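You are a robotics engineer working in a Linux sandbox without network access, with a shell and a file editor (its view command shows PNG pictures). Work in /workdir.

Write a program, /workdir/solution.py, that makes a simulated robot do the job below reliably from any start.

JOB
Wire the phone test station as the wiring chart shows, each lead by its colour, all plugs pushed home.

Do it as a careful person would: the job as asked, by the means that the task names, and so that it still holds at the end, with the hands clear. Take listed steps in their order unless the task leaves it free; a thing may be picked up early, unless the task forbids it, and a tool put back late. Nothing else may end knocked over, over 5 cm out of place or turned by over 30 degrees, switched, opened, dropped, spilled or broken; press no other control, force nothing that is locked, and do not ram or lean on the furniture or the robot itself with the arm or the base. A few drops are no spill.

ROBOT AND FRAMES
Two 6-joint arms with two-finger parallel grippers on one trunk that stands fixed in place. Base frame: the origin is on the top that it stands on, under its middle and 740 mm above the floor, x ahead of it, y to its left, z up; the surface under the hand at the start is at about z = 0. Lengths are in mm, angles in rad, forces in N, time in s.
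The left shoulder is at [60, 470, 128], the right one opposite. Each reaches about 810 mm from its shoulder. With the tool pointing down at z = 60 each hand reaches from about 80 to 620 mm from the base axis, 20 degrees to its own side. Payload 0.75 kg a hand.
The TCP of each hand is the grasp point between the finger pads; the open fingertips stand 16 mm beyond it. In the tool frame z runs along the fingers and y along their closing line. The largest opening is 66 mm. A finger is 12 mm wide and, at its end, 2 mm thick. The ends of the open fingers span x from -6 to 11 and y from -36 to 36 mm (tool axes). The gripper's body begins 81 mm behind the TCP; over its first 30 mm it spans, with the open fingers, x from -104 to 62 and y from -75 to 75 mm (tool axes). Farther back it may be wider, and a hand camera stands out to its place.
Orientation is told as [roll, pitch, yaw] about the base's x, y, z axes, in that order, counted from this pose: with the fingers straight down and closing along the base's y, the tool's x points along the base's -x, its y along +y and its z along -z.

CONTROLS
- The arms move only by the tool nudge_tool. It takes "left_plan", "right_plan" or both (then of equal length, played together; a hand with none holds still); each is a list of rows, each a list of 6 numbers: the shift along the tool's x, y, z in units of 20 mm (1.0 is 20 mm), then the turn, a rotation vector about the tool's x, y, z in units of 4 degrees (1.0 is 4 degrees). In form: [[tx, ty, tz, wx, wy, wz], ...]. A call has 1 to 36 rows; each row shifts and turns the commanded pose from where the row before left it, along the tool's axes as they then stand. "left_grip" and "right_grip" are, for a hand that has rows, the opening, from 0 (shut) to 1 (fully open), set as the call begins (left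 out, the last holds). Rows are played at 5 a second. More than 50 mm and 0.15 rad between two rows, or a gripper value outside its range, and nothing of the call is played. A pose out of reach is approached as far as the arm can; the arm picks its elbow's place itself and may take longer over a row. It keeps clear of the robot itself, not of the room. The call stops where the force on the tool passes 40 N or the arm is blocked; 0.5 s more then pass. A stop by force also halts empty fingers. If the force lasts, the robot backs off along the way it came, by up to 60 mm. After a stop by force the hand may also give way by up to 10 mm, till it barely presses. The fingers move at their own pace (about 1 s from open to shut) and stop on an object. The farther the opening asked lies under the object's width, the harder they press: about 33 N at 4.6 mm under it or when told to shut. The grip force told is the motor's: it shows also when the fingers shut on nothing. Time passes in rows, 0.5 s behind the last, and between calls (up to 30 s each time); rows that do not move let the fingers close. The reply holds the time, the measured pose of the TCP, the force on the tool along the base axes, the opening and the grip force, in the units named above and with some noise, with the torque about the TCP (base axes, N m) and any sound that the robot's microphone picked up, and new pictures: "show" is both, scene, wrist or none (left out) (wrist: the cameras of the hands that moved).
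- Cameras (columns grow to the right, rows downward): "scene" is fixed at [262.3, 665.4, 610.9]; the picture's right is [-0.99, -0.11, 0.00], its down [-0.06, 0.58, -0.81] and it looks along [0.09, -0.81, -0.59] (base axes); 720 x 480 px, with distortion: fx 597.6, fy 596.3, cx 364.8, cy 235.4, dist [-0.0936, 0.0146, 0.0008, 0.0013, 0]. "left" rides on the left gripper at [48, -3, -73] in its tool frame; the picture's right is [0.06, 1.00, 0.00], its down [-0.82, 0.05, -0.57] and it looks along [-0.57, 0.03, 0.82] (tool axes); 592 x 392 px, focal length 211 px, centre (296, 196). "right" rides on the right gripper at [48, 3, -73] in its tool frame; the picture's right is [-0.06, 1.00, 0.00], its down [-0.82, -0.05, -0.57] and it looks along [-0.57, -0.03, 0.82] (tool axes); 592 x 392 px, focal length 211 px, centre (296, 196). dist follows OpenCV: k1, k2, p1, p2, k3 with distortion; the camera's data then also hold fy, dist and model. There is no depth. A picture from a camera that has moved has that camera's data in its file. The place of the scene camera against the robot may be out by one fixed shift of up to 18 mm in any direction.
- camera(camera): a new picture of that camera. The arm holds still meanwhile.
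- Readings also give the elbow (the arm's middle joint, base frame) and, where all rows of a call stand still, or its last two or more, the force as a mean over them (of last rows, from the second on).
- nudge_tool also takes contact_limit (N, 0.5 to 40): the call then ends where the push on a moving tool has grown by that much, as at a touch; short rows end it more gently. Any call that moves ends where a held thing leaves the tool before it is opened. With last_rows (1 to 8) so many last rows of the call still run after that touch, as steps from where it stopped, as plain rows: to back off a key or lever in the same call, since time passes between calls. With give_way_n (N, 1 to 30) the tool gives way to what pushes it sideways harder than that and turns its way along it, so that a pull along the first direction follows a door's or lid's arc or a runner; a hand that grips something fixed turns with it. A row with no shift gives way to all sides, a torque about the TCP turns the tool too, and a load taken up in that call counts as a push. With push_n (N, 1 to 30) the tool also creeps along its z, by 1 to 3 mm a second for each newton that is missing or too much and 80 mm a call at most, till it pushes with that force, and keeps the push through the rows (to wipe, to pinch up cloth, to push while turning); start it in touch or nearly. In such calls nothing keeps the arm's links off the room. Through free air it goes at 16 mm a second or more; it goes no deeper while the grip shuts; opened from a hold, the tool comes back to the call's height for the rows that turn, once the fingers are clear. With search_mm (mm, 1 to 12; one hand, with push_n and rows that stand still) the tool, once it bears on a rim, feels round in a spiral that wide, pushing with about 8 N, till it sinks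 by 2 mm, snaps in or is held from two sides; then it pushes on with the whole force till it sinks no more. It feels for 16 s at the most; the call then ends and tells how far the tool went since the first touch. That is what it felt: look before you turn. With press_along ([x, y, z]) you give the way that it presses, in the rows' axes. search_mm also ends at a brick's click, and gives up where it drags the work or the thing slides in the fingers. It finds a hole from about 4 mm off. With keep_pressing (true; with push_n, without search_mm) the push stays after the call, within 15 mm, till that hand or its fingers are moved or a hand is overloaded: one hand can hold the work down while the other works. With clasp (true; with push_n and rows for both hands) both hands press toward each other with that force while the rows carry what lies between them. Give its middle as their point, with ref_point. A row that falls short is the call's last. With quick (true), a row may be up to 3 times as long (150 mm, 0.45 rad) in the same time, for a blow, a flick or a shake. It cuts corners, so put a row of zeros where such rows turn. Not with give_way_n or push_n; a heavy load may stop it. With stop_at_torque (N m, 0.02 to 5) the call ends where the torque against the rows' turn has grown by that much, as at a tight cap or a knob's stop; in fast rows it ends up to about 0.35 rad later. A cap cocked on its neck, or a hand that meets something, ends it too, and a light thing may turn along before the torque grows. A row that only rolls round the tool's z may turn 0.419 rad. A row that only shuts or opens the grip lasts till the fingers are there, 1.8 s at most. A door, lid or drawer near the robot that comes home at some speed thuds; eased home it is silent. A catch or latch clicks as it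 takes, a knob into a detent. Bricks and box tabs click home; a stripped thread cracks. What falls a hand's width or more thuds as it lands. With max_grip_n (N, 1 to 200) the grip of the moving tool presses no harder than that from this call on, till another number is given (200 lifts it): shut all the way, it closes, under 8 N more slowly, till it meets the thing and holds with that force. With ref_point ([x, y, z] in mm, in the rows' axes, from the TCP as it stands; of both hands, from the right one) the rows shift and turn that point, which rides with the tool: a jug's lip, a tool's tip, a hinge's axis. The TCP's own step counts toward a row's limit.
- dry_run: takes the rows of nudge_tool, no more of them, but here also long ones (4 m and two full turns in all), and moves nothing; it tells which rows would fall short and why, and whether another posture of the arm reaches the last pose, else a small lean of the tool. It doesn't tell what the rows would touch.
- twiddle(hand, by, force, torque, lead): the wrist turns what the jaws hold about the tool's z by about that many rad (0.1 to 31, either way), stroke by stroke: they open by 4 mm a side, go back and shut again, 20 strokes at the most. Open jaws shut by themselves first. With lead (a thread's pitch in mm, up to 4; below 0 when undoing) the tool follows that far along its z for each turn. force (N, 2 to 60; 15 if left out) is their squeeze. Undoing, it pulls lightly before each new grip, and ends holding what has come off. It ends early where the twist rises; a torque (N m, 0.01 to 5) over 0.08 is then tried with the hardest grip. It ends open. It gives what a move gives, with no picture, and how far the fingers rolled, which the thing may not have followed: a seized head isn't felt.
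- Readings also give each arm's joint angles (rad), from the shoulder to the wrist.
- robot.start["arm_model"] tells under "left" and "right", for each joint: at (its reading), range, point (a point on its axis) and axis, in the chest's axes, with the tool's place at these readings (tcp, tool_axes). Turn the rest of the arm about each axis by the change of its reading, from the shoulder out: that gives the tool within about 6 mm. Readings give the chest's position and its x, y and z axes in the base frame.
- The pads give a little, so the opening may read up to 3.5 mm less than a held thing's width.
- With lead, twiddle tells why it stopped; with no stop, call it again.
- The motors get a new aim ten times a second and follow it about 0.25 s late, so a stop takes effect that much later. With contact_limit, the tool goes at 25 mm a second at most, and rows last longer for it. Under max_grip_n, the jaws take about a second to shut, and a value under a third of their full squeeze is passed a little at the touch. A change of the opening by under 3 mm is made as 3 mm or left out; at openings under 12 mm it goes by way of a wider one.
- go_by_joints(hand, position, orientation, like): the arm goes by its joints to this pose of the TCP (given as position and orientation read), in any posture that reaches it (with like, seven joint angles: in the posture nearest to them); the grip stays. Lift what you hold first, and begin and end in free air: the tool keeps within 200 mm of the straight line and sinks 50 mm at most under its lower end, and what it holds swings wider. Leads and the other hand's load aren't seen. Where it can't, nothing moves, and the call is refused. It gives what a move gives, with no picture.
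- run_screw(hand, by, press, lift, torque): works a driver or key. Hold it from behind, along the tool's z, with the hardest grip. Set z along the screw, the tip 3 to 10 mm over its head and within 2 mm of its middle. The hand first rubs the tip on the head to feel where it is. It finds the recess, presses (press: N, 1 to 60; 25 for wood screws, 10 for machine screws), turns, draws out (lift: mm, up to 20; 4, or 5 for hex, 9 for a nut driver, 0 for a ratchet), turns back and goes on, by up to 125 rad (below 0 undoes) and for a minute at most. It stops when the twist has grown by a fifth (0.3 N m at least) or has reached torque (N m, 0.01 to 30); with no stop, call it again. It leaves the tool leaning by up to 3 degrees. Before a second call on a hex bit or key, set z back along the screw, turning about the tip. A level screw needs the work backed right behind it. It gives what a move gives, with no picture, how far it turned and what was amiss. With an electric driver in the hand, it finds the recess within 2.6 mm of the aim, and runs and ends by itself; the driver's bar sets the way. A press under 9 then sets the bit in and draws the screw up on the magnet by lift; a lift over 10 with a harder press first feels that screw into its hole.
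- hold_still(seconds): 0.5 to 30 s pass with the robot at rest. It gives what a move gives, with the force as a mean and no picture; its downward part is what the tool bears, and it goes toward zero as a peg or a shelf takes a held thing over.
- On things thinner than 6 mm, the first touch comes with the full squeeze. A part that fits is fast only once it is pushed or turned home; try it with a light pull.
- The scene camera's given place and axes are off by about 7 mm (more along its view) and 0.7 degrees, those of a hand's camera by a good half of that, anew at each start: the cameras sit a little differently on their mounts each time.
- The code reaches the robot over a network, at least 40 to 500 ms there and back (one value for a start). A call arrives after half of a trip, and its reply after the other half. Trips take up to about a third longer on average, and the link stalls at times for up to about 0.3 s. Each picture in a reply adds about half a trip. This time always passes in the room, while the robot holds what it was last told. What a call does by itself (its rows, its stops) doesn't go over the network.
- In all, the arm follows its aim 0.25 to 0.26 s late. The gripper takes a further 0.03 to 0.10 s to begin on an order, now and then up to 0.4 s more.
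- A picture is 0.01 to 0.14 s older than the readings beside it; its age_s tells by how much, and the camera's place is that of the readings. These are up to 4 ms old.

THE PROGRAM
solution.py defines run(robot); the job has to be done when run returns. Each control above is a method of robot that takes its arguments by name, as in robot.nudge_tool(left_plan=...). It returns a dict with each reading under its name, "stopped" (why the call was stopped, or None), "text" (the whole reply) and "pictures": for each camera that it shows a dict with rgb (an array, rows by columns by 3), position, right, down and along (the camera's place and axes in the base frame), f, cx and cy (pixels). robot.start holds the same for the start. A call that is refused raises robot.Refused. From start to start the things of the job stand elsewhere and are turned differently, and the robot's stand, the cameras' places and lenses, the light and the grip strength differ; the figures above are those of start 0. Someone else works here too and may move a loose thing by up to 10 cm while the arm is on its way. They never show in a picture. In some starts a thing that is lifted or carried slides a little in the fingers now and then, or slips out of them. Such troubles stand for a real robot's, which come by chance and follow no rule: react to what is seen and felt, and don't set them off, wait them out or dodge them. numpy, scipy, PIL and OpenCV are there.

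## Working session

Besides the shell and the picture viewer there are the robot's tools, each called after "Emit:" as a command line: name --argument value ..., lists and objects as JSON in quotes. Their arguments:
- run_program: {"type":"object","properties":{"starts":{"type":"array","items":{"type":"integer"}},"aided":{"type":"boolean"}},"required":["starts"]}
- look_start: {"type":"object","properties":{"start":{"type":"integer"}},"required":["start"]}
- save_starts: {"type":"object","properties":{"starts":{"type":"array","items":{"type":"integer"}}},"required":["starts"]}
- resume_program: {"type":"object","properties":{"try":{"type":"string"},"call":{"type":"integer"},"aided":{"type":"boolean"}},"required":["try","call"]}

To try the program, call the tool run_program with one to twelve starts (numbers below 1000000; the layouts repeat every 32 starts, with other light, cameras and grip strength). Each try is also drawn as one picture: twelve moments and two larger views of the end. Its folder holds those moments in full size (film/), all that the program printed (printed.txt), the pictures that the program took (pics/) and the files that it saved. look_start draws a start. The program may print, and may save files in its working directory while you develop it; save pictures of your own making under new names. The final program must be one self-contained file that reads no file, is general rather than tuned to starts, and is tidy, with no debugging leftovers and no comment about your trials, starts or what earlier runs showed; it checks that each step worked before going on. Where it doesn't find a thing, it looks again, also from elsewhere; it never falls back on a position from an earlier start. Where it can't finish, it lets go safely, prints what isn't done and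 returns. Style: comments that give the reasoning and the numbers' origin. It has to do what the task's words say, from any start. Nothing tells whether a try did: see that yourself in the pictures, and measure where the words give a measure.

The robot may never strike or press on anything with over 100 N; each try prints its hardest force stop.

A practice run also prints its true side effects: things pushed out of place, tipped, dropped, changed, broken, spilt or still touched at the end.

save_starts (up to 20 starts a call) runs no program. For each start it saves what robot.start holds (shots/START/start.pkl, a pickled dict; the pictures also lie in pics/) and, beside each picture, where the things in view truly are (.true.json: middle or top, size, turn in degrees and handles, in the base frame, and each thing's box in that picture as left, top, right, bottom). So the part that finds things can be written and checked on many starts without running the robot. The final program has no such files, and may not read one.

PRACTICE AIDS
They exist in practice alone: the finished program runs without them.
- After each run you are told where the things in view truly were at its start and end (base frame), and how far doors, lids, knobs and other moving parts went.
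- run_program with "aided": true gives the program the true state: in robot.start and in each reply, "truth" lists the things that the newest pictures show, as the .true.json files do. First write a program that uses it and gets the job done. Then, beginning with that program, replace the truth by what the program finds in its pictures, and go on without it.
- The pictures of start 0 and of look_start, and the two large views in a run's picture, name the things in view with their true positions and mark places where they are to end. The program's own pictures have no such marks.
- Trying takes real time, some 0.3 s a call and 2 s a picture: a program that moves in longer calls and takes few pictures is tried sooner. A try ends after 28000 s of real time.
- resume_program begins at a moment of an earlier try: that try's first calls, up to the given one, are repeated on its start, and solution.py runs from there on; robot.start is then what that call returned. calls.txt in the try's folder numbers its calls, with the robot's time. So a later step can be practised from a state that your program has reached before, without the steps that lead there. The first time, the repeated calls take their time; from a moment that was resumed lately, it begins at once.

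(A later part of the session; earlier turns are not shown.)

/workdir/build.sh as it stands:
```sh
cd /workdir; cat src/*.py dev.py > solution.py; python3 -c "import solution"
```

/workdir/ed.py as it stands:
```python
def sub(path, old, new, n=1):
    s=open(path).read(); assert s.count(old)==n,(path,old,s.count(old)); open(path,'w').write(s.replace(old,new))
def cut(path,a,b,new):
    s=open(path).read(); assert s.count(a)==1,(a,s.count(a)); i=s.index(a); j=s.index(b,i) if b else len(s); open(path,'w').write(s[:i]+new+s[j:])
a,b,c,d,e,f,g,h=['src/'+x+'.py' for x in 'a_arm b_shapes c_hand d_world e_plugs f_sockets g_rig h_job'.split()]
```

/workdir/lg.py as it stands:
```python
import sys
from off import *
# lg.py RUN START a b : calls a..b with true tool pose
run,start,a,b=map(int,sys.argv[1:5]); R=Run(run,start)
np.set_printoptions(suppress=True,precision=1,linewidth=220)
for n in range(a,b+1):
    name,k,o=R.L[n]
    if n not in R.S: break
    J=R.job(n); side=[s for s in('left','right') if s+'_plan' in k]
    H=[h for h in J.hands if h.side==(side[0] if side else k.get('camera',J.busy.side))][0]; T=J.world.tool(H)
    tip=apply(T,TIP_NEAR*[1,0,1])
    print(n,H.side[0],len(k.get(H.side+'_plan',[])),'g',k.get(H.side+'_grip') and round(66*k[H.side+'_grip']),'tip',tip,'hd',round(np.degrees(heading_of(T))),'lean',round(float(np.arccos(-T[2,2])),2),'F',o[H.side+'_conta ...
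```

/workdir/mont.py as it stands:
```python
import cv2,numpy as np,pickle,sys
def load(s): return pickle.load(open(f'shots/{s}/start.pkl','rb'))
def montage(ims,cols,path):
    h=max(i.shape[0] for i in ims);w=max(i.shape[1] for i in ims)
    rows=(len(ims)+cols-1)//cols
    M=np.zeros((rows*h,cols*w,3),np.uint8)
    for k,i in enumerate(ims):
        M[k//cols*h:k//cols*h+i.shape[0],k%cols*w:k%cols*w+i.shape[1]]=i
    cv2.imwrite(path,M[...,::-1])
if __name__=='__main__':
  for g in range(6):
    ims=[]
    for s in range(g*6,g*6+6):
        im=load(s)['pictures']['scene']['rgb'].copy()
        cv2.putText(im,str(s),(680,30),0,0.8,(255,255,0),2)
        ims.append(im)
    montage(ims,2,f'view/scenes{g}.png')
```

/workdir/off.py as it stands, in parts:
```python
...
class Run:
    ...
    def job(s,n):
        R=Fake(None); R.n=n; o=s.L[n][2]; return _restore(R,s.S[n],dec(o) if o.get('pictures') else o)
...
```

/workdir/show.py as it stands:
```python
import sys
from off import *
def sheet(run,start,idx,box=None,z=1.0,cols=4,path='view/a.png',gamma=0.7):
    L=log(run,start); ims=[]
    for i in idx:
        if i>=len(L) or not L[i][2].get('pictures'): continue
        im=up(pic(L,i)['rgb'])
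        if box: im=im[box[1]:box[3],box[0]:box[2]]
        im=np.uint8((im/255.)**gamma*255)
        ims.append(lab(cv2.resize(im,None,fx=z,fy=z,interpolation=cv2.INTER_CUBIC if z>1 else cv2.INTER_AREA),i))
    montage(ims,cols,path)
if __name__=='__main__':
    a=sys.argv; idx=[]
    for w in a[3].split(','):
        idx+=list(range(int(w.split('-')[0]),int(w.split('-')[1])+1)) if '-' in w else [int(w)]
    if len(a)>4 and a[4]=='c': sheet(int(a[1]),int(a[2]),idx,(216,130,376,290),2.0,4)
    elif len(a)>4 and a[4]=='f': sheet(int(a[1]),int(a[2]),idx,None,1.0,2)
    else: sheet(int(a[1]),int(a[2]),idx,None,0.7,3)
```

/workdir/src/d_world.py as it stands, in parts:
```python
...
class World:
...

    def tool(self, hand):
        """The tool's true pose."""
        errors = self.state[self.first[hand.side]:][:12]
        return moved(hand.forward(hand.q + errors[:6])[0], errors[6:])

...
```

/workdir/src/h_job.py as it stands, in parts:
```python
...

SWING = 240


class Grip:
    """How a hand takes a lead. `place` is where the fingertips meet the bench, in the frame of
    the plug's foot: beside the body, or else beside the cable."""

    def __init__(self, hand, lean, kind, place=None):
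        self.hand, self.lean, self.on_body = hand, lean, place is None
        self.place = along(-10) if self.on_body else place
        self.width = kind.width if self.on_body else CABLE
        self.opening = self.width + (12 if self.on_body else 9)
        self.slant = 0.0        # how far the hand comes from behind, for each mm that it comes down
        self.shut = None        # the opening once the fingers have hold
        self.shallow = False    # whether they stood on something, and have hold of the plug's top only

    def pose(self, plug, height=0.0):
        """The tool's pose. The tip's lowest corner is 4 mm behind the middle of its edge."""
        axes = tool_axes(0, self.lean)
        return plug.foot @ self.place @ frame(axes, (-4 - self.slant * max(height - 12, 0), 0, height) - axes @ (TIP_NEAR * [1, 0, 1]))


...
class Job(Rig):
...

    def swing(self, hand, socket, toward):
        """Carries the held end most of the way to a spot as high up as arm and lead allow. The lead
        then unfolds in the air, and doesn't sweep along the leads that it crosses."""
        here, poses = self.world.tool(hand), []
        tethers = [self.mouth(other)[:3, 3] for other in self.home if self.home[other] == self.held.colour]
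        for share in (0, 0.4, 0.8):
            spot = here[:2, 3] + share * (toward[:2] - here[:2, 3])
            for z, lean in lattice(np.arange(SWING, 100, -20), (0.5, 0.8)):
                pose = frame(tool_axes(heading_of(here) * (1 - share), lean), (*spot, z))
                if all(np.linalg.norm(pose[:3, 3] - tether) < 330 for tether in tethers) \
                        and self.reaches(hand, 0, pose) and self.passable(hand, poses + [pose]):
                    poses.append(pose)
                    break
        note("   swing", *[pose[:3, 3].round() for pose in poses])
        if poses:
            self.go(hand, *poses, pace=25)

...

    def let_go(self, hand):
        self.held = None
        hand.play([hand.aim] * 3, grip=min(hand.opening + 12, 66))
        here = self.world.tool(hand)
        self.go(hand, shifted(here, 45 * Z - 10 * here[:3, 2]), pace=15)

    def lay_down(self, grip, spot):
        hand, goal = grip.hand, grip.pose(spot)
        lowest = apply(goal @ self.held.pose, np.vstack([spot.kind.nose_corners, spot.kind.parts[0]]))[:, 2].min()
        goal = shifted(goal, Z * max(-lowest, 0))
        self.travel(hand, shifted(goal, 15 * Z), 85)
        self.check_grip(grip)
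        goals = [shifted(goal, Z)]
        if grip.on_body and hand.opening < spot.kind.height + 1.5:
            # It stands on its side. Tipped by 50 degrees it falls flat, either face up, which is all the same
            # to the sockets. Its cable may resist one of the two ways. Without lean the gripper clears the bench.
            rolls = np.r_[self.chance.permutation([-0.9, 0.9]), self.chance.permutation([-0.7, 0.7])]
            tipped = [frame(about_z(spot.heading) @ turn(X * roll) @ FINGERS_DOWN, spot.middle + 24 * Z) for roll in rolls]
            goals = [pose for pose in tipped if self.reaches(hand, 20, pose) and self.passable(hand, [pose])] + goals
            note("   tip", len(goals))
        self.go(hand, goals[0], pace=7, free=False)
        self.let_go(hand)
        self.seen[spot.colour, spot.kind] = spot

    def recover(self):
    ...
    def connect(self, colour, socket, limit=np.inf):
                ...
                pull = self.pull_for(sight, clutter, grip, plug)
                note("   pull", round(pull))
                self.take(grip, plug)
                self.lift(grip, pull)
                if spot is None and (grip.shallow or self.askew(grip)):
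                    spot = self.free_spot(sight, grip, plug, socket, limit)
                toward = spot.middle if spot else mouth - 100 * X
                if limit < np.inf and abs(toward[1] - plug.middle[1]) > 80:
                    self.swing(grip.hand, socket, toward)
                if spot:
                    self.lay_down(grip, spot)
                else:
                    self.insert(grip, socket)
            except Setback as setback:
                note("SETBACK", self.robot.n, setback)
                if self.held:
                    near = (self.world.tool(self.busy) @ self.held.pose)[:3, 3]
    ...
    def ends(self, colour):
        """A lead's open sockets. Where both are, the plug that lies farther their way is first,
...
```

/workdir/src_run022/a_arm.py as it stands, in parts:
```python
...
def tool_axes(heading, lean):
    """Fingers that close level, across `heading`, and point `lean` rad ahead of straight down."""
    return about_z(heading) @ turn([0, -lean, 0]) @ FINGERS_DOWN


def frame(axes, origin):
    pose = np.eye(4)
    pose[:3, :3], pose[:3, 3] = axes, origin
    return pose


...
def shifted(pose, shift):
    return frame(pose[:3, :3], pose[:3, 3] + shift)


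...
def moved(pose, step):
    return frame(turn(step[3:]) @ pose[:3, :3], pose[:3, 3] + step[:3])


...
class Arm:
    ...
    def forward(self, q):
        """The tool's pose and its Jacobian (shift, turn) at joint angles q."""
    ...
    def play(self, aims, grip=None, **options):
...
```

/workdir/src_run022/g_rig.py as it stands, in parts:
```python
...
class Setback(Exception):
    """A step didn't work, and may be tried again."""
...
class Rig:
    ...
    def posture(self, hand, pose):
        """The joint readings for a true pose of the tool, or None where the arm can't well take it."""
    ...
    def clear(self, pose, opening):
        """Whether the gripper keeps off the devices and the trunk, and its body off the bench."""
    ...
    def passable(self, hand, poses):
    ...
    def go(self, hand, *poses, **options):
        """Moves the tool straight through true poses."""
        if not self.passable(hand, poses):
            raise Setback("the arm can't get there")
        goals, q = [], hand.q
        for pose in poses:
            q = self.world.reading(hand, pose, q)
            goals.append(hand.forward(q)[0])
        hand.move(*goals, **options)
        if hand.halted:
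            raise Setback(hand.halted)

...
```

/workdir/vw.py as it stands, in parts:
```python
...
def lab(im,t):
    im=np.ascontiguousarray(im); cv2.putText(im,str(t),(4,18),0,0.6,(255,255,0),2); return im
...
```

```bash
cd /workdir && python3 sm.py 23 | cut -c1-900; cat > fe.py <<'E'
import sys,glob,cv2
from vw import montage,lab
# fe.py RUN [starts]: last film frame of each start
ims=[]
for d in sorted(glob.glob(f'runs/{int(sys.argv[1]):03d}_start*'),key=lambda d:int(d.split('start')[1])):
    s=d.split('start')[1]
    if len(sys.argv)>2 and s not in sys.argv[2:]: continue
    ims.append(lab(cv2.imread(sorted(glob.glob(d+'/film/*.png'))[-1])[...,::-1].copy(),s))
k=1 if len(ims)<=4 else .85 if len(ims)<=6 else .62
montage([cv2.resize(i,None,fx=k,fy=k,interpolation=cv2.INTER_AREA) for i in ims],2 if len(ims)<=4 else 3,'view/a.png')
E
python3 fe.py 23; grep -h "swing\|^pass\|spot" runs/023_start12/notes.txt runs/023_start13/notes.txt
```

```text
== 7 | 14 B>IN c0 P shift| 31 B>POWER c0 +| 56 R>OUT c0 +| 81 K>pink c0 +| 110 K>PHONE c0 P shift
== 10 | 8 B>IN c0 P shift| 25 B>POWER c0 +| 49 R>OUT c0 +| 73 K>pink c0 shift| 90 K>pink c0 +| 113 K>PHONE c0 P shift| 129 K>PHONE c72 P shift w17.1| 146 K>PHONE c39 P shift
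== 12 | 10 B>IN c0 P shift| 28 B>POWER c0 +| 52 R>OUT c0 - +| 101 K>pink c0 shift| 117 K>pink c3 w6.8 !128 the arm can't get there !130 the arm can't get there !132 the arm can't get there !132 the arm can't get there !132 the arm can't get there !132 the arm can't get there !132 the arm can't get there !132 the arm can't get there !132 the arm can't get there !132 the arm can't get there !132 the arm can't get there !132 the arm can't get there !132 the arm can't get there !132 the arm can't get there !132 the arm can't get there !132 the arm can't get there
== 13 | 9 B>IN c0 P shift| 31 B>POWER c0 P shift| 49 R>OUT c0 +| 74 K>pink c0 +| 102 K>PHONE c0 P shift
== 25 | 9 B>IN c0 +| 36 B>POWER c0 +| 65 R>OUT c0 +| 94 K>pink c0 shift| 110 K>pink c0 +| 135 K>PHONE c0 P shift
== 30 | 9 B>IN c0 +| 31 B>POWER c0 +| 57 R>OUT c48 +| 82 K>pink c0 shift| 100 K>pink c0 +| 125 K>PHONE c0 P shift
pass blue red -323
   spot [ 312. -420.] 0
   swing [ 291. -160.  240.] [ 299. -264.  240.] [ 308. -368.  240.]
   swing [ 309. -184.  240.] [ 321. -255.  240.] [ 333. -326.  240.]
pass black yellow -85
   spot [303. -97.] -46
   swing [392. 145. 240.] [356.  48. 240.] [320. -48. 200.]
pass blue red -274
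   spot [ 244. -315.] 0
   swing [ 288. -129.  240.] [ 270. -203.  240.] [ 252. -278.  240.]
   spot [ 168. -310.] -23
   swing [293. -69. 240.] [ 243. -166.  240.] [ 193. -262.  240.]
pass black yellow -11
   swing [253. 203. 240.] [247. 102. 240.] [241.   1. 240.]
   spot [196. -75.] 0
   swing [225. 191. 220.] [213.  85. 240.]
```

View /workdir/view/a.png

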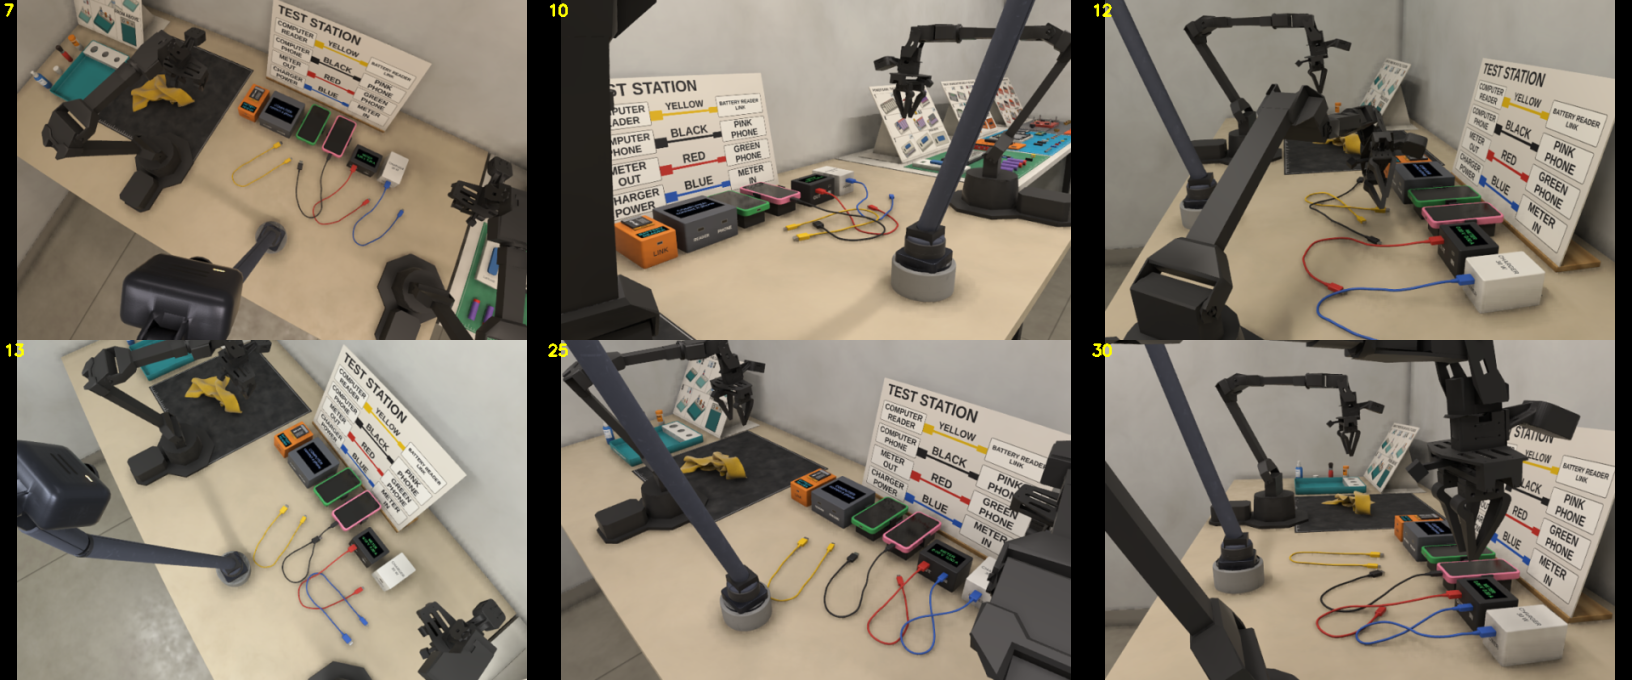

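```bash
cd /workdir && awk '/^101 black/{p=1} p' runs/023_start12/notes.txt | grep -v "nose\|push" | cut -c1-130 | head -40;  python3 lg.py 23 12 110 131 | cut -c1-200; python3 - <<'E'
from off import *
R=Run(23,12)
for n in (126,127,128,129,130,131):
    J=R.job(n); H=J.hands[1]; print(n,H.q, H.limits.T if n==126 else '')
E
python3 show.py 23 12 101,112,117,118,121,125
```

```text
101 black pink phone [397. 144.] 25 merit 0.92 crossed 0 None 
   shift grip left 0.3 [-10.   0.] 1.0 41
   spot [303. -97.] -46
   pull 6
   hover 103 0.96 [ 0.4 -0.4  0.1 -0.5 -0.2 -0. ] (114, 139)
   close 106 0.78 [-0.4 -0.1  0.6 -0.2  0.6  0.1]
   down [ 0.3 -0.7 -0.4] [1.2 0.4 3.9]
   shut 109 11.2 [-0.9  1.6 -0.4] [-1.9  3.1  8.2]
   free 110 162 0.0
   swing [392. 145. 240.] [356.  48. 240.] [320. -48. 200.]
   look 117 right [303. -97.] (97, 103)
      saw black narrow [ 320. -100.] -86 0.46
117 black pink phone [ 320. -100.] -86 merit 0.46 crossed 3 ('right', 0.5) 
   pull 6
   hover 118 0.59 [ -1.3   1.    1.6  11.8 -83.3  -6.7] (33, 48)
   close 121 0.76 [ 0.4 -1.8 -0.6  0.2  0.8 -0. ]
   down [ 0.5  0.1 -0.5] [0.7 1.5 5.9]
   shut 124 6.8 [-2.   0.5 -0.9] [-1.2  0.4  4.8]
   free 125 83 0.0
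   tip 2
SETBACK 128 the arm can't get there
SETBACK 130 the arm can't get there
SETBACK 132 the arm can't get there
SETBACK 132 the arm can't get there
SETBACK 132 the arm can't get there
SETBACK 132 the arm can't get there
SETBACK 132 the arm can't get there
SETBACK 132 the arm can't get there
SETBACK 132 the arm can't get there
SETBACK 132 the arm can't get there
SETBACK 132 the arm can't get there
SETBACK 132 the arm can't get there
SETBACK 132 the arm can't get there
SETBACK 132 the arm can't get there
SETBACK 132 the arm can't get there
SETBACK 132 the arm can't get there
110 l 6 g None tip [386.5 142.5  51.2] hd 25 lean 0.3 F [0.1, 0.8, -1.1] w 11.2 31.6 P  
111 l 18 g None tip [322.3 -50.8 182.7] hd 5 lean 0.81 F [-1.1, 5.5, -1.0] w 11.2 32.0   
112 l 15 g None tip [303.7 -94.9  16.9] hd -45 lean 0.3 F [0.0, -0.7, 1.4] w 11.2 31.9   
113 l 4 g None tip [302.2 -93.7   0.2] hd -46 lean 0.3 F [0.7, -1.1, 0.6] w 11.2 31.8   
114 l 3 g 23 tip [303.2 -91.8  -0.7] hd -46 lean 0.3 F [-0.3, 3.5, 1.3] w 23.2 0.1   
115 l 5 g None tip [302.6 -86.9  45.9] hd -45 lean 0.28 F [0.3, -0.4, -0.4] w 23.2 0.1   
116 l 18 g None tip [278.1 419.9 202.4] hd 0 lean 0.12 F [0.9, -0.5, -0.5] w 23.2 0.2   
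117 r 11 g 66 tip [294.7 -99.8  79.1] hd 0 lean 0.3 F [-1.8, -0.6, 0.5] w 65.6 0.1 P  
118 r 20 g 66 tip [320.3 -97.6  56.2] hd -87 lean 0.49 F [-0.5, -0.6, 0.4] w 65.6 0.0 P  
119 r 5 g 2 tip [318.8 -96.2  52.9] hd -87 lean 0.5 F [-1.6, -2.1, 0.8] w 1.2 0.1   
120 r 4 g None tip [319.  -97.6  18.7] hd -87 lean 0.5 F [-0.1, 0.2, 0.8] w 1.2 0.0   
121 r 3 g 24 tip [317.7 -98.1  17.7] hd -87 lean 0.51 F [-0.5, -1.1, 0.4] w 24.0 0.0 P  
122 r 2 g None tip [318.9 -98.7  12.5] hd -87 lean 0.5 F [0.0, -1.4, 1.0] w 24.0 0.1   
123 r 4 g None tip [319.7 -98.   -0.1] hd -87 lean 0.5 F [0.7, 1.5, 5.9] w 24.0 0.1   
124 r 5 g 0.0 tip [317.2 -97.6  -0.5] hd -87 lean 0.5 F [-0.5, 0.2, 4.4] w 6.8 32.2   
125 r 6 g None tip [317.7 -91.7  50. ] hd -87 lean 0.5 F [-0.1, 1.1, -1.2] w 6.8 32.3 P  
126 r 20 g None tip [ 357.3 -134.7   18.8] hd 0 lean 0.5 F [0.2, -0.3, 0.6] w 6.8 31.9   
127 r 12 g None tip [ 349.8 -147.4   17.3] hd -1 lean 0.9 F [-1.7, -3.8, -0.1] w 6.8 31.8   
128 r 3 g 19 tip [ 349.7 -147.2   17.6] hd -1 lean 0.9 F [-0.9, -1.3, 1.3] w 18.8 0.0   
129 r 3 g 31 tip [ 349.4 -147.3   18.1] hd -1 lean 0.9 F [-2.3, -3.0, 0.2] w 30.8 0.0   
130 r 2 g None tip [ 349.6 -148.5   46.7] hd 0 lean 0.92 F [-0.7, 0.3, -1.1] w 30.8 0.1   
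131 r 3 g 43 tip [ 349.9 -148.3   48.2] hd 0 lean 0.92 F [1.5, 2.3, -1.0] w 42.8 0.0   
126 [ 1.04  0.33  1.89 -0.67  0.74  1.45] [[-3.05 -1.82  0.03 -3.05 -1.83 -3.05]
 [ 3.05  1.22  3.11  3.05  2.2   3.05]]
127 [ 1.04  1.04  0.81 -0.53  2.06  0.96] 
128 [ 1.04  1.04  0.8  -0.52  2.06  0.96] 
129 [ 1.04  1.04  0.8  -0.52  2.06  0.96] 
130 [ 1.04  1.01  0.76 -0.55  2.13  0.9 ] 
131 [ 1.04  1.01  0.76 -0.55  2.13  0.9 ] 
```

View /workdir/view/a.png

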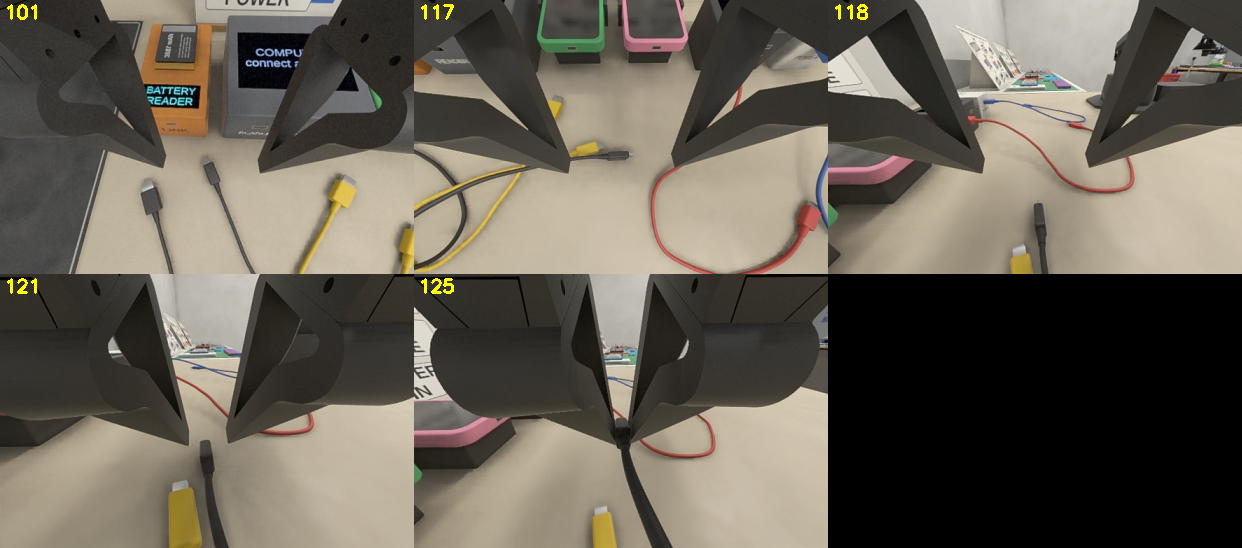

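```bash
cd /workdir && python3 - <<'E'
from ed import *
sub(d,'''    def tool(self, hand):
        """The tool's true pose."""
        errors = self.state[self.first[hand.side]:][:12]
        return moved(hand.forward(hand.q + errors[:6])[0], errors[6:])''','''    def tool(self, hand, q=None):
        """The tool's true pose, now or at other joint readings."""
        errors = self.state[self.first[hand.side]:][:12]
        return moved(hand.forward((hand.q if q is None else q) + errors[:6])[0], errors[6:])''')
sub(g,'''        raise Setback("the arm can't get there")

    def call(''','''        # Close to a joint's end no straight line will do, and the joints are turned evenly instead.
        for end in (ends[1], frame(tool_axes(0, 0.3), (260, 200 * hand.sign, 220))):
            q = self.posture(hand, end)
            poses = [] if q is None else [self.world.tool(hand, between) for between in np.linspace(hand.q, q, 16)[1:]]
            if poses and all(self.clear(pose, hand.opening) and pose[2, 3] > min(here[2, 3] - 5, 80) for pose in poses) \\
                    and self.passable(hand, poses + [ends[1], goal]):
                return self.go(hand, *poses, ends[1], goal, **options)
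        raise Setback("the arm can't get there")

    def call(''')
sub(h,'''    def let_go(self, hand):
        self.held = None
        hand.play([hand.aim] * 3, grip=min(hand.opening + 12, 66))
        here = self.world.tool(hand)
        self.go(hand, shifted(here, 45 * Z - 10 * here[:3, 2]), pace=15)
''','''    def let_go(self, hand, above=None):
        """Opens the fingers, and rises above where they are or above another pose."""
        self.held = None
        hand.play([hand.aim] * 3, grip=min(hand.opening + 12, 66))
        above = self.world.tool(hand) if above is None else above
        self.go(hand, shifted(above, 45 * Z - 10 * above[:3, 2]), pace=15)
''')
sub(h,'''        self.let_go(hand)
        self.seen[spot.colour, spot.kind] = spot''','''        self.seen[spot.colour, spot.kind] = spot
        self.let_go(hand, goal if len(goals) > 1 else None)''')
sub(h,'''SWING = 240


class Grip:''','''class Grip:''')
sub(h,'np.arange(SWING, 100, -20)','np.arange(240, 100, -20)')
sub(h,'def swing(self, hand, socket, toward):','def swing(self, hand, toward):')
sub(h,'self.swing(grip.hand, socket, toward)','self.swing(grip.hand, toward)')
E
sh build.sh; cp -r src src_run024
```

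```text
(no output)
```

Emit:
run_program --starts '[12,10,13,1,15,16,17,18,19,20,21,22]' --aided true

```text
start 12: the program ran to its end; ended at 1245 s after 529 calls; force stops 0; side effects: none; picture: runs/024_start12/film.png
truly, at the start (base frame, mm): yellow test lead middle [269.0, 45.0, 3.0]; wide yellow plug middle [385.0, 6.0, 5.0], turned -126.0 degrees; narrow yellow plug middle [342.0, -50.0, 4.0], turned -125.0 degrees; black test lead middle [278.0, 125.0, 3.0]; wide black plug middle [368.0, 205.0, 5.0], turned -65.0 degrees; narrow black plug middle [398.0, 142.0, 4.0], turned -65.0 degrees; red test lead middle [165.0, -195.0, 2.0]; wide red plug middle [281.0, -231.0, 5.0], turned -124.0 degrees; narrow red plug middle [240.0, -289.0, 4.0], turned -124.0 degrees; blue test lead middle [217.0, -77.0, 2.0]; wide blue plug middle [335.0, -103.0, 5.0], turned -119.0 degrees; narrow blue plug middle [300.0, -164.0, 4.0], turned -119.0 degrees; wiring chart middle [667.0, -74.0, 162.0], turned -91.0 degrees
truly, at the end (base frame, mm): yellow test lead middle [348.0, 105.0, 17.0]; wide yellow plug middle [430.0, 99.0, 39.0], turned 89.0 degrees; narrow yellow plug middle [429.0, 185.0, 40.0], turned 92.0 degrees; black test lead middle [339.0, -1.0, 19.0]; wide black plug middle [421.0, 111.0, 5.0], turned -81.0 degrees; narrow black plug middle [429.0, -149.0, 40.0], turned -92.0 degrees; red test lead middle [340.0, -145.0, 31.0]; wide red plug middle [430.0, -241.0, 40.0], turned -91.0 degrees; narrow red plug middle [429.0, -50.0, 39.0], turned -90.0 degrees; blue test lead middle [325.0, -322.0, 21.0]; wide blue plug middle [431.0, -365.0, 40.0], turned -90.0 degrees; narrow blue plug middle [429.0, -289.0, 40.0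], turned -90.0 degrees; yellow cloth middle [381.0, 523.0, 25.0], its own corners [[423.0, 411.0, 3.0], [407.0, 519.0, 11.0], [269.0, 598.0, 3.0], [467.0, 587.0, 3.0]], 27% lying open
Not done: the black lead isn't seen to be home in computer PHONE.
home 7 calls 529

start 10: the program ran to its end; ended at 1137 s after 504 calls; force stops 0; side effects: none; picture: runs/024_start10/film.png
truly, at the start (base frame, mm): yellow test lead middle [197.0, -11.0, 3.0]; wide yellow plug middle [309.0, 38.0, 5.0], turned -84.0 degrees; narrow yellow plug middle [316.0, -32.0, 4.0], turned -84.0 degrees; black test lead middle [209.0, 206.0, 2.0]; wide black plug middle [327.0, 179.0, 5.0], turned -120.0 degrees; narrow black plug middle [292.0, 119.0, 4.0], turned -120.0 degrees; red test lead middle [186.0, -163.0, 2.0]; wide red plug middle [304.0, -193.0, 5.0], turned -121.0 degrees; narrow red plug middle [266.0, -253.0, 4.0], turned -121.0 degrees; blue test lead middle [137.0, -39.0, 2.0]; wide blue plug middle [257.0, -19.0, 5.0], turned -98.0 degrees; narrow blue plug middle [246.0, -89.0, 4.0], turned -98.0 degrees; wiring chart middle [625.0, 16.0, 162.0], turned -93.0 degrees
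truly, at the end (base frame, mm): yellow test lead middle [297.0, 144.0, 24.0]; wide yellow plug middle [380.0, 148.0, 40.0], turned -90.0 degrees; narrow yellow plug middle [379.0, 234.0, 40.0], turned -86.0 degrees; black test lead middle [276.0, 29.0, 13.0]; wide black plug middle [199.0, 91.0, 9.0], turned 81.0 degrees; narrow black plug middle [379.0, -100.0, 40.0], turned 89.0 degrees; red test lead middle [306.0, -106.0, 20.0]; wide red plug middle [380.0, -190.0, 40.0], turned -94.0 degrees; narrow red plug middle [379.0, 0.0, 40.0], turned -89.0 degrees; blue test lead middle [318.0, -214.0, 24.0]; wide blue plug middle [380.0, -314.0, 40.0], turned -92.0 degrees; narrow blue plug middle [379.0, -239.0, 40.0], turned -90.0 degrees
Not done: the black lead isn't seen to be home in computer PHONE.
home 7 calls 504

start 13: the program ran to its end; ended at 565 s after 285 calls; force stops 0; side effects: none; picture: runs/024_start13/film.png
truly, at the start (base frame, mm): yellow test lead middle [147.0, 3.0, 2.0]; wide yellow plug middle [236.0, 86.0, 5.0], turned -64.0 degrees; narrow yellow plug middle [266.0, 23.0, 4.0], turned -64.0 degrees; black test lead middle [143.0, 205.0, 2.0]; wide black plug middle [245.0, 271.0, 5.0], turned -74.0 degrees; narrow black plug middle [263.0, 203.0, 4.0], turned -74.0 degrees; red test lead middle [183.0, -148.0, 3.0]; wide red plug middle [301.0, -187.0, 5.0], turned -121.0 degrees; narrow red plug middle [256.0, -238.0, 4.0], turned -125.0 degrees; blue test lead middle [185.0, -85.0, 3.0]; wide blue plug middle [308.0, -65.0, 5.0], turned -97.0 degrees; narrow blue plug middle [293.0, -128.0, 4.0], turned -95.0 degrees; wiring chart middle [550.0, 73.0, 162.0], turned -92.0 degrees; yellow cloth middle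 [282.0, 623.0, 25.0], its own corners [[323.0, 511.0, 3.0], [307.0, 619.0, 11.0], [169.0, 698.0, 3.0], [367.0, 687.0, 3.0]], 27% lying open
truly, at the end (base frame, mm): yellow test lead middle [226.0, 238.0, 23.0]; wide yellow plug middle [330.0, 198.0, 40.0], turned -90.0 degrees; narrow yellow plug middle [329.0, 285.0, 41.0], turned -90.0 degrees; black test lead middle [225.0, 52.0, 18.0]; wide black plug middle [330.0, 142.0, 40.0], turned -90.0 degrees; narrow black plug middle [329.0, -50.0, 40.0], turned -91.0 degrees; red test lead middle [245.0, -60.0, 23.0]; wide red plug middle [330.0, -141.0, 40.0], turned -91.0 degrees; narrow red plug middle [329.0, 50.0, 40.0], turned -89.0 degrees; blue test lead middle [244.0, -170.0, 25.0]; wide blue plug middle [330.0, -265.0, 40.0], turned 90.0 degrees; narrow blue plug middle [329.0, -189.0, 40.0], turned 89.0 degrees; yellow cloth middle [282.0, 623.0, 25.0], its own corners [[323.0, 511.0, 3.0], [307.0, 619.0, 11.0], [169.0, 698.0, 3.0], [367.0, 687.0, 3.0]], 27% lying open
home 8 calls 285

start 1: the program ran to its end; ended at 672 s after 280 calls; force stops 0; side effects: none; picture: runs/024_start1/film.png
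truly, at the start (base frame, mm): yellow test lead middle [123.0, 101.0, 2.0]; wide yellow plug middle [241.0, 129.0, 5.0], turned -93.0 degrees; narrow yellow plug middle [236.0, 60.0, 4.0], turned -93.0 degrees; black test lead middle [149.0, 303.0, 2.0]; wide black plug middle [270.0, 299.0, 5.0], turned -108.0 degrees; narrow black plug middle [247.0, 233.0, 4.0], turned -108.0 degrees; red test lead middle [130.0, -253.0, 2.0]; wide red plug middle [225.0, -178.0, 5.0], turned -69.0 degrees; narrow red plug middle [249.0, -244.0, 4.0], turned -69.0 degrees; blue test lead middle [178.0, -152.0, 2.0]; wide blue plug middle [268.0, -75.0, 5.0], turned -61.0 degrees; narrow blue plug middle [301.0, -138.0, 4.0], turned -61.0 degrees; wiring chart middle [542.0, 12.0, 162.0], turned -95.0 degrees; yellow cloth middle [281.0, 623.0, 25.0], its own corners [[323.0, 511.0, 3.0], [307.0, 619.0, 11.0], [169.0, 698.0, 3.0], [367.0, 687.0, 3.0]], 27% lying open
truly, at the end (base frame, mm): yellow test lead middle [225.0, 242.0, 21.0]; wide yellow plug middle [330.0, 198.0, 40.0], turned -90.0 degrees; narrow yellow plug middle [329.0, 285.0, 40.0], turned -90.0 degrees; black test lead middle [224.0, 45.0, 19.0]; wide black plug middle [330.0, 142.0, 40.0], turned -90.0 degrees; narrow black plug middle [329.0, -50.0, 40.0], turned -90.0 degrees; red test lead middle [241.0, -47.0, 30.0]; wide red plug middle [330.0, -141.0, 40.0], turned -91.0 degrees; narrow red plug middle [329.0, 50.0, 40.0], turned -90.0 degrees; blue test lead middle [226.0, -212.0, 21.0]; wide blue plug middle [330.0, -265.0, 39.0], turned -90.0 degrees; narrow blue plug middle [329.0, -190.0, 39.0], turned -88.0 degrees
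home 8 calls 280

start 15: the program ran to its end; ended at 777 s after 313 calls; force stops 0; side effects: none; picture: runs/024_start15/film.png
truly, at the start (base frame, mm): yellow test lead middle [70.0, 112.0, 2.0]; wide yellow plug middle [192.0, 107.0, 5.0], turned -109.0 degrees; narrow yellow plug middle [168.0, 41.0, 4.0], turned -109.0 degrees; black test lead middle [136.0, 254.0, 2.0]; wide black plug middle [235.0, 325.0, 5.0], turned -71.0 degrees; narrow black plug middle [256.0, 259.0, 4.0], turned -71.0 degrees; red test lead middle [11.0, -122.0, 3.0]; wide red plug middle [131.0, -118.0, 5.0], turned -106.0 degrees; narrow red plug middle [114.0, -190.0, 4.0], turned -106.0 degrees; blue test lead middle [111.0, -113.0, 2.0]; wide blue plug middle [203.0, -35.0, 5.0], turned -71.0 degrees; narrow blue plug middle [232.0, -100.0, 4.0], turned -67.0 degrees; wiring chart middle [516.0, -37.0, 162.0], turned -92.0 degrees; yellow cloth middle [232.0, 623.0, 25.0], its own corners [[273.0, 511.0, 3.0], [257.0, 619.0, 11.0], [119.0, 698.0, 3.0], [317.0, 687.0, 3.0]], 27% lying open
truly, at the end (base frame, mm): yellow test lead middle [176.0, 244.0, 22.0]; wide yellow plug middle [280.0, 198.0, 40.0], turned -90.0 degrees; narrow yellow plug middle [279.0, 285.0, 40.0], turned -90.0 degrees; black test lead middle [174.0, 47.0, 19.0]; wide black plug middle [280.0, 142.0, 40.0], turned -90.0 degrees; narrow black plug middle [279.0, -50.0, 40.0], turned -90.0 degrees; red test lead middle [193.0, -44.0, 29.0]; wide red plug middle [280.0, -141.0, 40.0], turned -90.0 degrees; narrow red plug middle [279.0, 50.0, 41.0], turned -90.0 degrees; blue test lead middle [193.0, -116.0, 29.0]; wide blue plug middle [280.0, -264.0, 40.0], turned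 -94.0 degrees; narrow blue plug middle [47.0, -39.0, 7.0], turned 94.0 degrees
Not done: the blue lead isn't seen to be home in meter IN.
home 7 calls 313

start 16: the program ran to its end; ended at 621 s after 305 calls; force stops 0; side effects: none; picture: runs/024_start16/film.png
truly, at the start (base frame, mm): yellow test lead middle [130.0, 68.0, 2.0]; wide yellow plug middle [241.0, 117.0, 5.0], turned -83.0 degrees; narrow yellow plug middle [249.0, 48.0, 4.0], turned -83.0 degrees; black test lead middle [117.0, 224.0, 2.0]; wide black plug middle [234.0, 255.0, 5.0], turned -92.0 degrees; narrow black plug middle [230.0, 185.0, 4.0], turned -92.0 degrees; red test lead middle [169.0, -247.0, 2.0]; wide red plug middle [269.0, -178.0, 5.0], turned -72.0 degrees; narrow red plug middle [290.0, -245.0, 4.0], turned -72.0 degrees; blue test lead middle [126.0, -98.0, 2.0]; wide blue plug middle [205.0, -6.0, 5.0], turned -58.0 degrees; narrow blue plug middle [241.0, -66.0, 4.0], turned -58.0 degrees; wiring chart middle [572.0, 30.0, 162.0], turned -92.0 degrees; yellow cloth middle [282.0, 623.0, 25.0], its own corners [[323.0, 511.0, 3.0], [307.0, 619.0, 11.0], [169.0, 698.0, 3.0], [367.0, 687.0, 3.0]], 27% lying open
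truly, at the end (base frame, mm): yellow test lead middle [226.0, 241.0, 22.0]; wide yellow plug middle [330.0, 198.0, 40.0], turned -90.0 degrees; black test lead middle [224.0, 46.0, 21.0]; wide black plug middle [330.0, 142.0, 41.0], turned -90.0 degrees; narrow black plug middle [329.0, -50.0, 40.0], turned -92.0 degrees; red test lead middle [244.0, -48.0, 25.0]; wide red plug middle [330.0, -141.0, 40.0], turned -91.0 degrees; narrow red plug middle [329.0, 50.0, 40.0], turned -90.0 degrees; blue test lead middle [226.0, -213.0, 21.0]; wide blue plug middle [330.0, -265.0, 40.0], turned -90.0 degrees; narrow blue plug middle [329.0, -189.0, 40.0], turned -90.0 degrees; yellow cloth middle [282.0, 623.0, 25.0], its own corners [[323.0, 511.0, 3.0], [307.0, 619.0, 11.0], [169.0, 698.0, 3.0], [367.0, 687.0, 3.0]], 27% lying open
home 8 calls 305

start 17: the program ran to its end; ended at 922 s after 417 calls; force stops 0; side effects: none; picture: runs/024_start17/film.png
truly, at the start (base frame, mm): yellow test lead middle [231.0, 125.0, 3.0]; wide yellow plug middle [336.0, 96.0, 5.0], turned -125.0 degrees; narrow yellow plug middle [329.0, 44.0, 4.0], turned -119.0 degrees; black test lead middle [244.0, 202.0, 3.0]; wide black plug middle [368.0, 218.0, 5.0], turned -94.0 degrees; narrow black plug middle [351.0, 159.0, 4.0], turned -96.0 degrees; red test lead middle [171.0, -107.0, 2.0]; wide red plug middle [292.0, -93.0, 5.0], turned -100.0 degrees; narrow red plug middle [279.0, -161.0, 4.0], turned -100.0 degrees; blue test lead middle [232.0, -104.0, 3.0]; wide blue plug middle [324.0, -43.0, 5.0], turned -60.0 degrees; narrow blue plug middle [358.0, -105.0, 4.0], turned -60.0 degrees; wiring chart middle [670.0, -73.0, 162.0], turned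 -88.0 degrees
truly, at the end (base frame, mm): yellow test lead middle [362.0, 158.0, 21.0]; wide yellow plug middle [430.0, 148.0, 40.0], turned 90.0 degrees; narrow yellow plug middle [429.0, 235.0, 40.0], turned 91.0 degrees; black test lead middle [369.0, 54.0, 23.0]; wide black plug middle [430.0, 84.0, 8.0], turned -160.0 degrees; narrow black plug middle [429.0, -100.0, 40.0], turned -92.0 degrees; red test lead middle [346.0, -98.0, 22.0]; wide red plug middle [430.0, -191.0, 40.0], turned -91.0 degrees; narrow red plug middle [429.0, 0.0, 40.0], turned -90.0 degrees; blue test lead middle [325.0, -277.0, 21.0]; wide blue plug middle [431.0, -315.0, 40.0], turned -90.0 degrees; narrow blue plug middle [429.0, -239.0, 40.0], turned -89.0 degrees; yellow cloth middle [381.0, 573.0, 25.0], its own corners [[423.0, 461.0, 3.0], [407.0, 569.0, 11.0], [269.0, 648.0, 3.0], [467.0, 637.0, 3.0]], 27% lying open
Not done: the black lead isn't seen to be home in computer PHONE.
home 7 calls 417

start 18: the program ran to its end; ended at 615 s after 290 calls; force stops 0; side effects: none; picture: runs/024_start18/film.png
truly, at the start (base frame, mm): yellow test lead middle [295.0, 113.0, 2.0]; wide yellow plug middle [415.0, 92.0, 5.0], turned -117.0 degrees; narrow yellow plug middle [382.0, 30.0, 4.0], turned -116.0 degrees; black test lead middle [251.0, 235.0, 2.0]; wide black plug middle [373.0, 237.0, 5.0], turned -106.0 degrees; narrow black plug middle [353.0, 170.0, 4.0], turned -106.0 degrees; red test lead middle [205.0, -159.0, 2.0]; wide red plug middle [322.0, -127.0, 5.0], turned -91.0 degrees; narrow red plug middle [319.0, -197.0, 4.0], turned -91.0 degrees; blue test lead middle [164.0, 53.0, 3.0]; wide blue plug middle [277.0, 101.0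, 5.0], turned -84.0 degrees; narrow blue plug middle [282.0, 28.0, 4.0], turned -85.0 degrees; wiring chart middle [666.0, -16.0, 162.0], turned -92.0 degrees; yellow cloth middle [382.0, 623.0, 25.0], its own corners [[423.0, 511.0, 3.0], [407.0, 619.0, 11.0], [269.0, 698.0, 3.0], [467.0, 687.0, 3.0]], 27% lying open
truly, at the end (base frame, mm): yellow test lead middle [326.0, 240.0, 22.0]; wide yellow plug middle [430.0, 198.0, 40.0], turned -91.0 degrees; narrow yellow plug middle [429.0, 285.0, 40.0], turned -90.0 degrees; black test lead middle [323.0, 48.0, 20.0]; wide black plug middle [430.0, 142.0, 41.0], turned -90.0 degrees; narrow black plug middle [428.0, -49.0, 40.0], turned -94.0 degrees; red test lead middle [340.0, -47.0, 31.0]; wide red plug middle [430.0, -141.0, 40.0], turned -91.0 degrees; narrow red plug middle [429.0, 50.0, 40.0], turned -90.0 degrees; blue test lead middle [325.0, -221.0, 20.0]; wide blue plug middle [430.0, -265.0, 40.0], turned -90.0 degrees; narrow blue plug middle [429.0, -189.0, 39.0], turned -90.0 degrees
home 8 calls 290

start 19: the program ran to its end; ended at 963 s after 470 calls; force stops 0; side effects: none; picture: runs/024_start19/film.png
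truly, at the start (base frame, mm): yellow test lead middle [180.0, 145.0, 2.0]; wide yellow plug middle [299.0, 121.0, 5.0], turned -118.0 degrees; narrow yellow plug middle [265.0, 60.0, 4.0], turned -118.0 degrees; black test lead middle [190.0, 298.0, 2.0]; wide black plug middle [311.0, 304.0, 5.0], turned -104.0 degrees; narrow black plug middle [293.0, 236.0, 4.0], turned -104.0 degrees; red test lead middle [125.0, -124.0, 2.0]; wide red plug middle [246.0, -115.0, 5.0], turned -102.0 degrees; narrow red plug middle [230.0, -183.0, 4.0], turned -102.0 degrees; blue test lead middle [135.0, 27.0, 2.0]; wide blue plug middle [256.0, 14.0, 5.0], turned -113.0 degrees; narrow blue plug middle [227.0, -50.0, 4.0], turned -113.0 degrees; wiring chart middle [594.0, 91.0, 162.0], turned -95.0 degrees
truly, at the end (base frame, mm): yellow test lead middle [276.0, 240.0, 22.0]; wide yellow plug middle [380.0, 198.0, 40.0], turned -91.0 degrees; narrow yellow plug middle [379.0, 285.0, 40.0], turned -90.0 degrees; black test lead middle [274.0, 46.0, 19.0]; wide black plug middle [380.0, 142.0, 40.0], turned -89.0 degrees; narrow black plug middle [379.0, -50.0, 40.0], turned -90.0 degrees; red test lead middle [303.0, -53.0, 25.0]; wide red plug middle [380.0, -140.0, 40.0], turned -92.0 degrees; narrow red plug middle [379.0, 50.0, 40.0], turned -89.0 degrees; blue test lead middle [309.0, -159.0, 29.0]; wide blue plug middle [380.0, -264.0, 40.0], turned -92.0 degrees; narrow blue plug middle [379.0, -189.0, 41.0], turned -90.0 degrees; yellow cloth middle [331.0, 623.0, 25.0], its own corners [[373.0, 511.0, 3.0], [357.0, 619.0, 11.0], [219.0, 698.0, 3.0], [417.0, 687.0, 3.0]], 27% lying open
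home 8 calls 470

start 20: the program ran to its end; ended at 769 s after 333 calls; force stops 0; side effects: none; picture: runs/024_start20/film.png
truly, at the start (base frame, mm): yellow test lead middle [206.0, 92.0, 3.0]; wide yellow plug middle [343.0, 103.0, 5.0], turned -99.0 degrees; narrow yellow plug middle [292.0, 29.0, 4.0], turned -95.0 degrees; black test lead middle [227.0, 288.0, 2.0]; wide black plug middle [342.0, 248.0, 5.0], turned -126.0 degrees; narrow black plug middle [299.0, 192.0, 4.0], turned -126.0 degrees; red test lead middle [193.0, -129.0, 2.0]; wide red plug middle [313.0, -108.0, 5.0], turned -97.0 degrees; narrow red plug middle [303.0, -177.0, 4.0], turned -97.0 degrees; blue test lead middle [155.0, 26.0, 2.0]; wide blue plug middle [268.0, 72.0, 5.0], turned -88.0 degrees; narrow blue plug middle [273.0, 1.0, 4.0], turned -85.0 degrees; wiring chart middle [662.0, 83.0, 162.0], turned -88.0 degrees; yellow cloth middle [381.0, 623.0, 25.0], its own corners [[423.0, 511.0, 3.0], [407.0, 619.0, 11.0], [269.0, 698.0, 3.0], [467.0, 687.0, 3.0]], 27% lying open
truly, at the end (base frame, mm): yellow test lead middle [326.0, 239.0, 23.0]; wide yellow plug middle [430.0, 199.0, 40.0], turned -91.0 degrees; narrow yellow plug middle [429.0, 285.0, 41.0], turned -90.0 degrees; black test lead middle [324.0, 49.0, 20.0]; wide black plug middle [430.0, 142.0, 41.0], turned -90.0 degrees; narrow black plug middle [429.0, -50.0, 40.0], turned -90.0 degrees; red test lead middle [345.0, -48.0, 25.0]; wide red plug middle [430.0, -141.0, 40.0], turned -90.0 degrees; narrow red plug middle [429.0, 50.0, 40.0], turned -90.0 degrees; blue test lead middle [326.0, -236.0, 20.0]; narrow blue plug middle [429.0, -189.0, 40.0], turned -90.0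 degrees; yellow cloth middle [381.0, 623.0, 25.0], its own corners [[423.0, 511.0, 3.0], [407.0, 619.0, 11.0], [269.0, 698.0, 3.0], [467.0, 687.0, 3.0]], 27% lying open
home 8 calls 333

start 21: the program ran to its end; ended at 1201 s after 492 calls; force stops 0; side effects: none; picture: runs/024_start21/film.png
truly, at the start (base frame, mm): yellow test lead middle [276.0, 127.0, 3.0]; wide yellow plug middle [396.0, 130.0, 5.0], turned -106.0 degrees; narrow yellow plug middle [375.0, 63.0, 4.0], turned -106.0 degrees; black test lead middle [259.0, 276.0, 2.0]; wide black plug middle [374.0, 237.0, 5.0], turned -125.0 degrees; narrow black plug middle [333.0, 181.0, 4.0], turned -125.0 degrees; red test lead middle [192.0, -132.0, 2.0]; wide red plug middle [282.0, -50.0, 5.0], turned -64.0 degrees; narrow red plug middle [311.0, -113.0, 4.0], turned -64.0 degrees; blue test lead middle [176.0, 64.0, 2.0]; wide blue plug middle [295.0, 90.0, 5.0], turned -94.0 degrees; narrow blue plug middle [288.0, 20.0, 4.0], turned -94.0 degrees; wiring chart middle [646.0, -21.0, 162.0], turned -95.0 degrees
truly, at the end (base frame, mm): yellow test lead middle [329.0, 237.0, 22.0]; wide yellow plug middle [430.0, 199.0, 40.0], turned -91.0 degrees; narrow yellow plug middle [429.0, 285.0, 41.0], turned -89.0 degrees; black test lead middle [338.0, 164.0, 22.0]; wide black plug middle [430.0, 142.0, 40.0], turned -90.0 degrees; narrow black plug middle [424.0, 169.0, 18.0], turned 12.0 degrees; red test lead middle [347.0, -43.0, 28.0]; wide red plug middle [430.0, -141.0, 40.0], turned -91.0 degrees; narrow red plug middle [429.0, 50.0, 40.0], turned -90.0 degrees; blue test lead middle [328.0, -217.0, 18.0]; wide blue plug middle [430.0, -265.0, 40.0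], turned -91.0 degrees; narrow blue plug middle [429.0, -189.0, 40.0], turned -90.0 degrees
Not done: the black lead isn't seen to be home in pink phone.
home 7 calls 492

start 22: the program ran to its end; ended at 2293 s after 1108 calls; force stops 0; side effects: none; picture: runs/024_start22/film.png
truly, at the start (base frame, mm): yellow test lead middle [141.0, 118.0, 4.0]; wide yellow plug middle [243.0, 178.0, 5.0], turned -74.0 degrees; narrow yellow plug middle [261.0, 111.0, 4.0], turned -74.0 degrees; black test lead middle [111.0, 235.0, 2.0]; wide black plug middle [189.0, 328.0, 5.0], turned -56.0 degrees; narrow black plug middle [226.0, 269.0, 4.0], turned -56.0 degrees; red test lead middle [75.0, -163.0, 2.0]; wide red plug middle [193.0, -132.0, 5.0], turned -92.0 degrees; narrow red plug middle [189.0, -202.0, 4.0], turned -92.0 degrees; blue test lead middle [-13.0, 131.0, 2.0]; wide blue plug middle [108.0, 129.0, 5.0], turned -108.0 degrees; narrow blue plug middle [86.0, 62.0, 4.0], turned -108.0 degrees; wiring chart middle [527.0, 144.0, 162.0], turned -92.0 degrees; power bank shell middle [215.0, -825.0, 17.0], turned 0.0 degrees
truly, at the end (base frame, mm): yellow test lead middle [148.0, 228.0, 17.0]; wide yellow plug middle [280.0, 248.0, 40.0], turned 91.0 degrees; narrow yellow plug middle [98.0, 333.0, 6.0], turned 12.0 degrees; black test lead middle [186.0, 57.0, 22.0]; wide black plug middle [280.0, 192.0, 40.0], turned -89.0 degrees; narrow black plug middle [176.0, -109.0, 13.0], turned -5.0 degrees; red test lead middle [209.0, -38.0, 22.0]; wide red plug middle [280.0, -91.0, 40.0], turned -89.0 degrees; narrow red plug middle [279.0, 99.0, 40.0], turned -86.0 degrees; blue test lead middle [173.0, -156.0, 14.0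]; wide blue plug middle [198.0, -207.0, 12.0], turned 39.0 degrees; narrow blue plug middle [279.0, -139.0, 40.0], turned 88.0 degrees; yellow cloth middle [232.0, 673.0, 25.0], its own corners [[273.0, 561.0, 3.0], [257.0, 669.0, 11.0], [119.0, 748.0, 3.0], [317.0, 737.0, 3.0]], 27% lying open; wiring chart middle [527.0, 144.0, 162.0], turned -92.0 degrees
Not done: the yellow lead isn't seen to be home in battery reader LINK.
Not done: the black lead isn't seen to be home in pink phone.
Not done: the blue lead isn't seen to be home in charger POWER.
home 5 calls 1108
```

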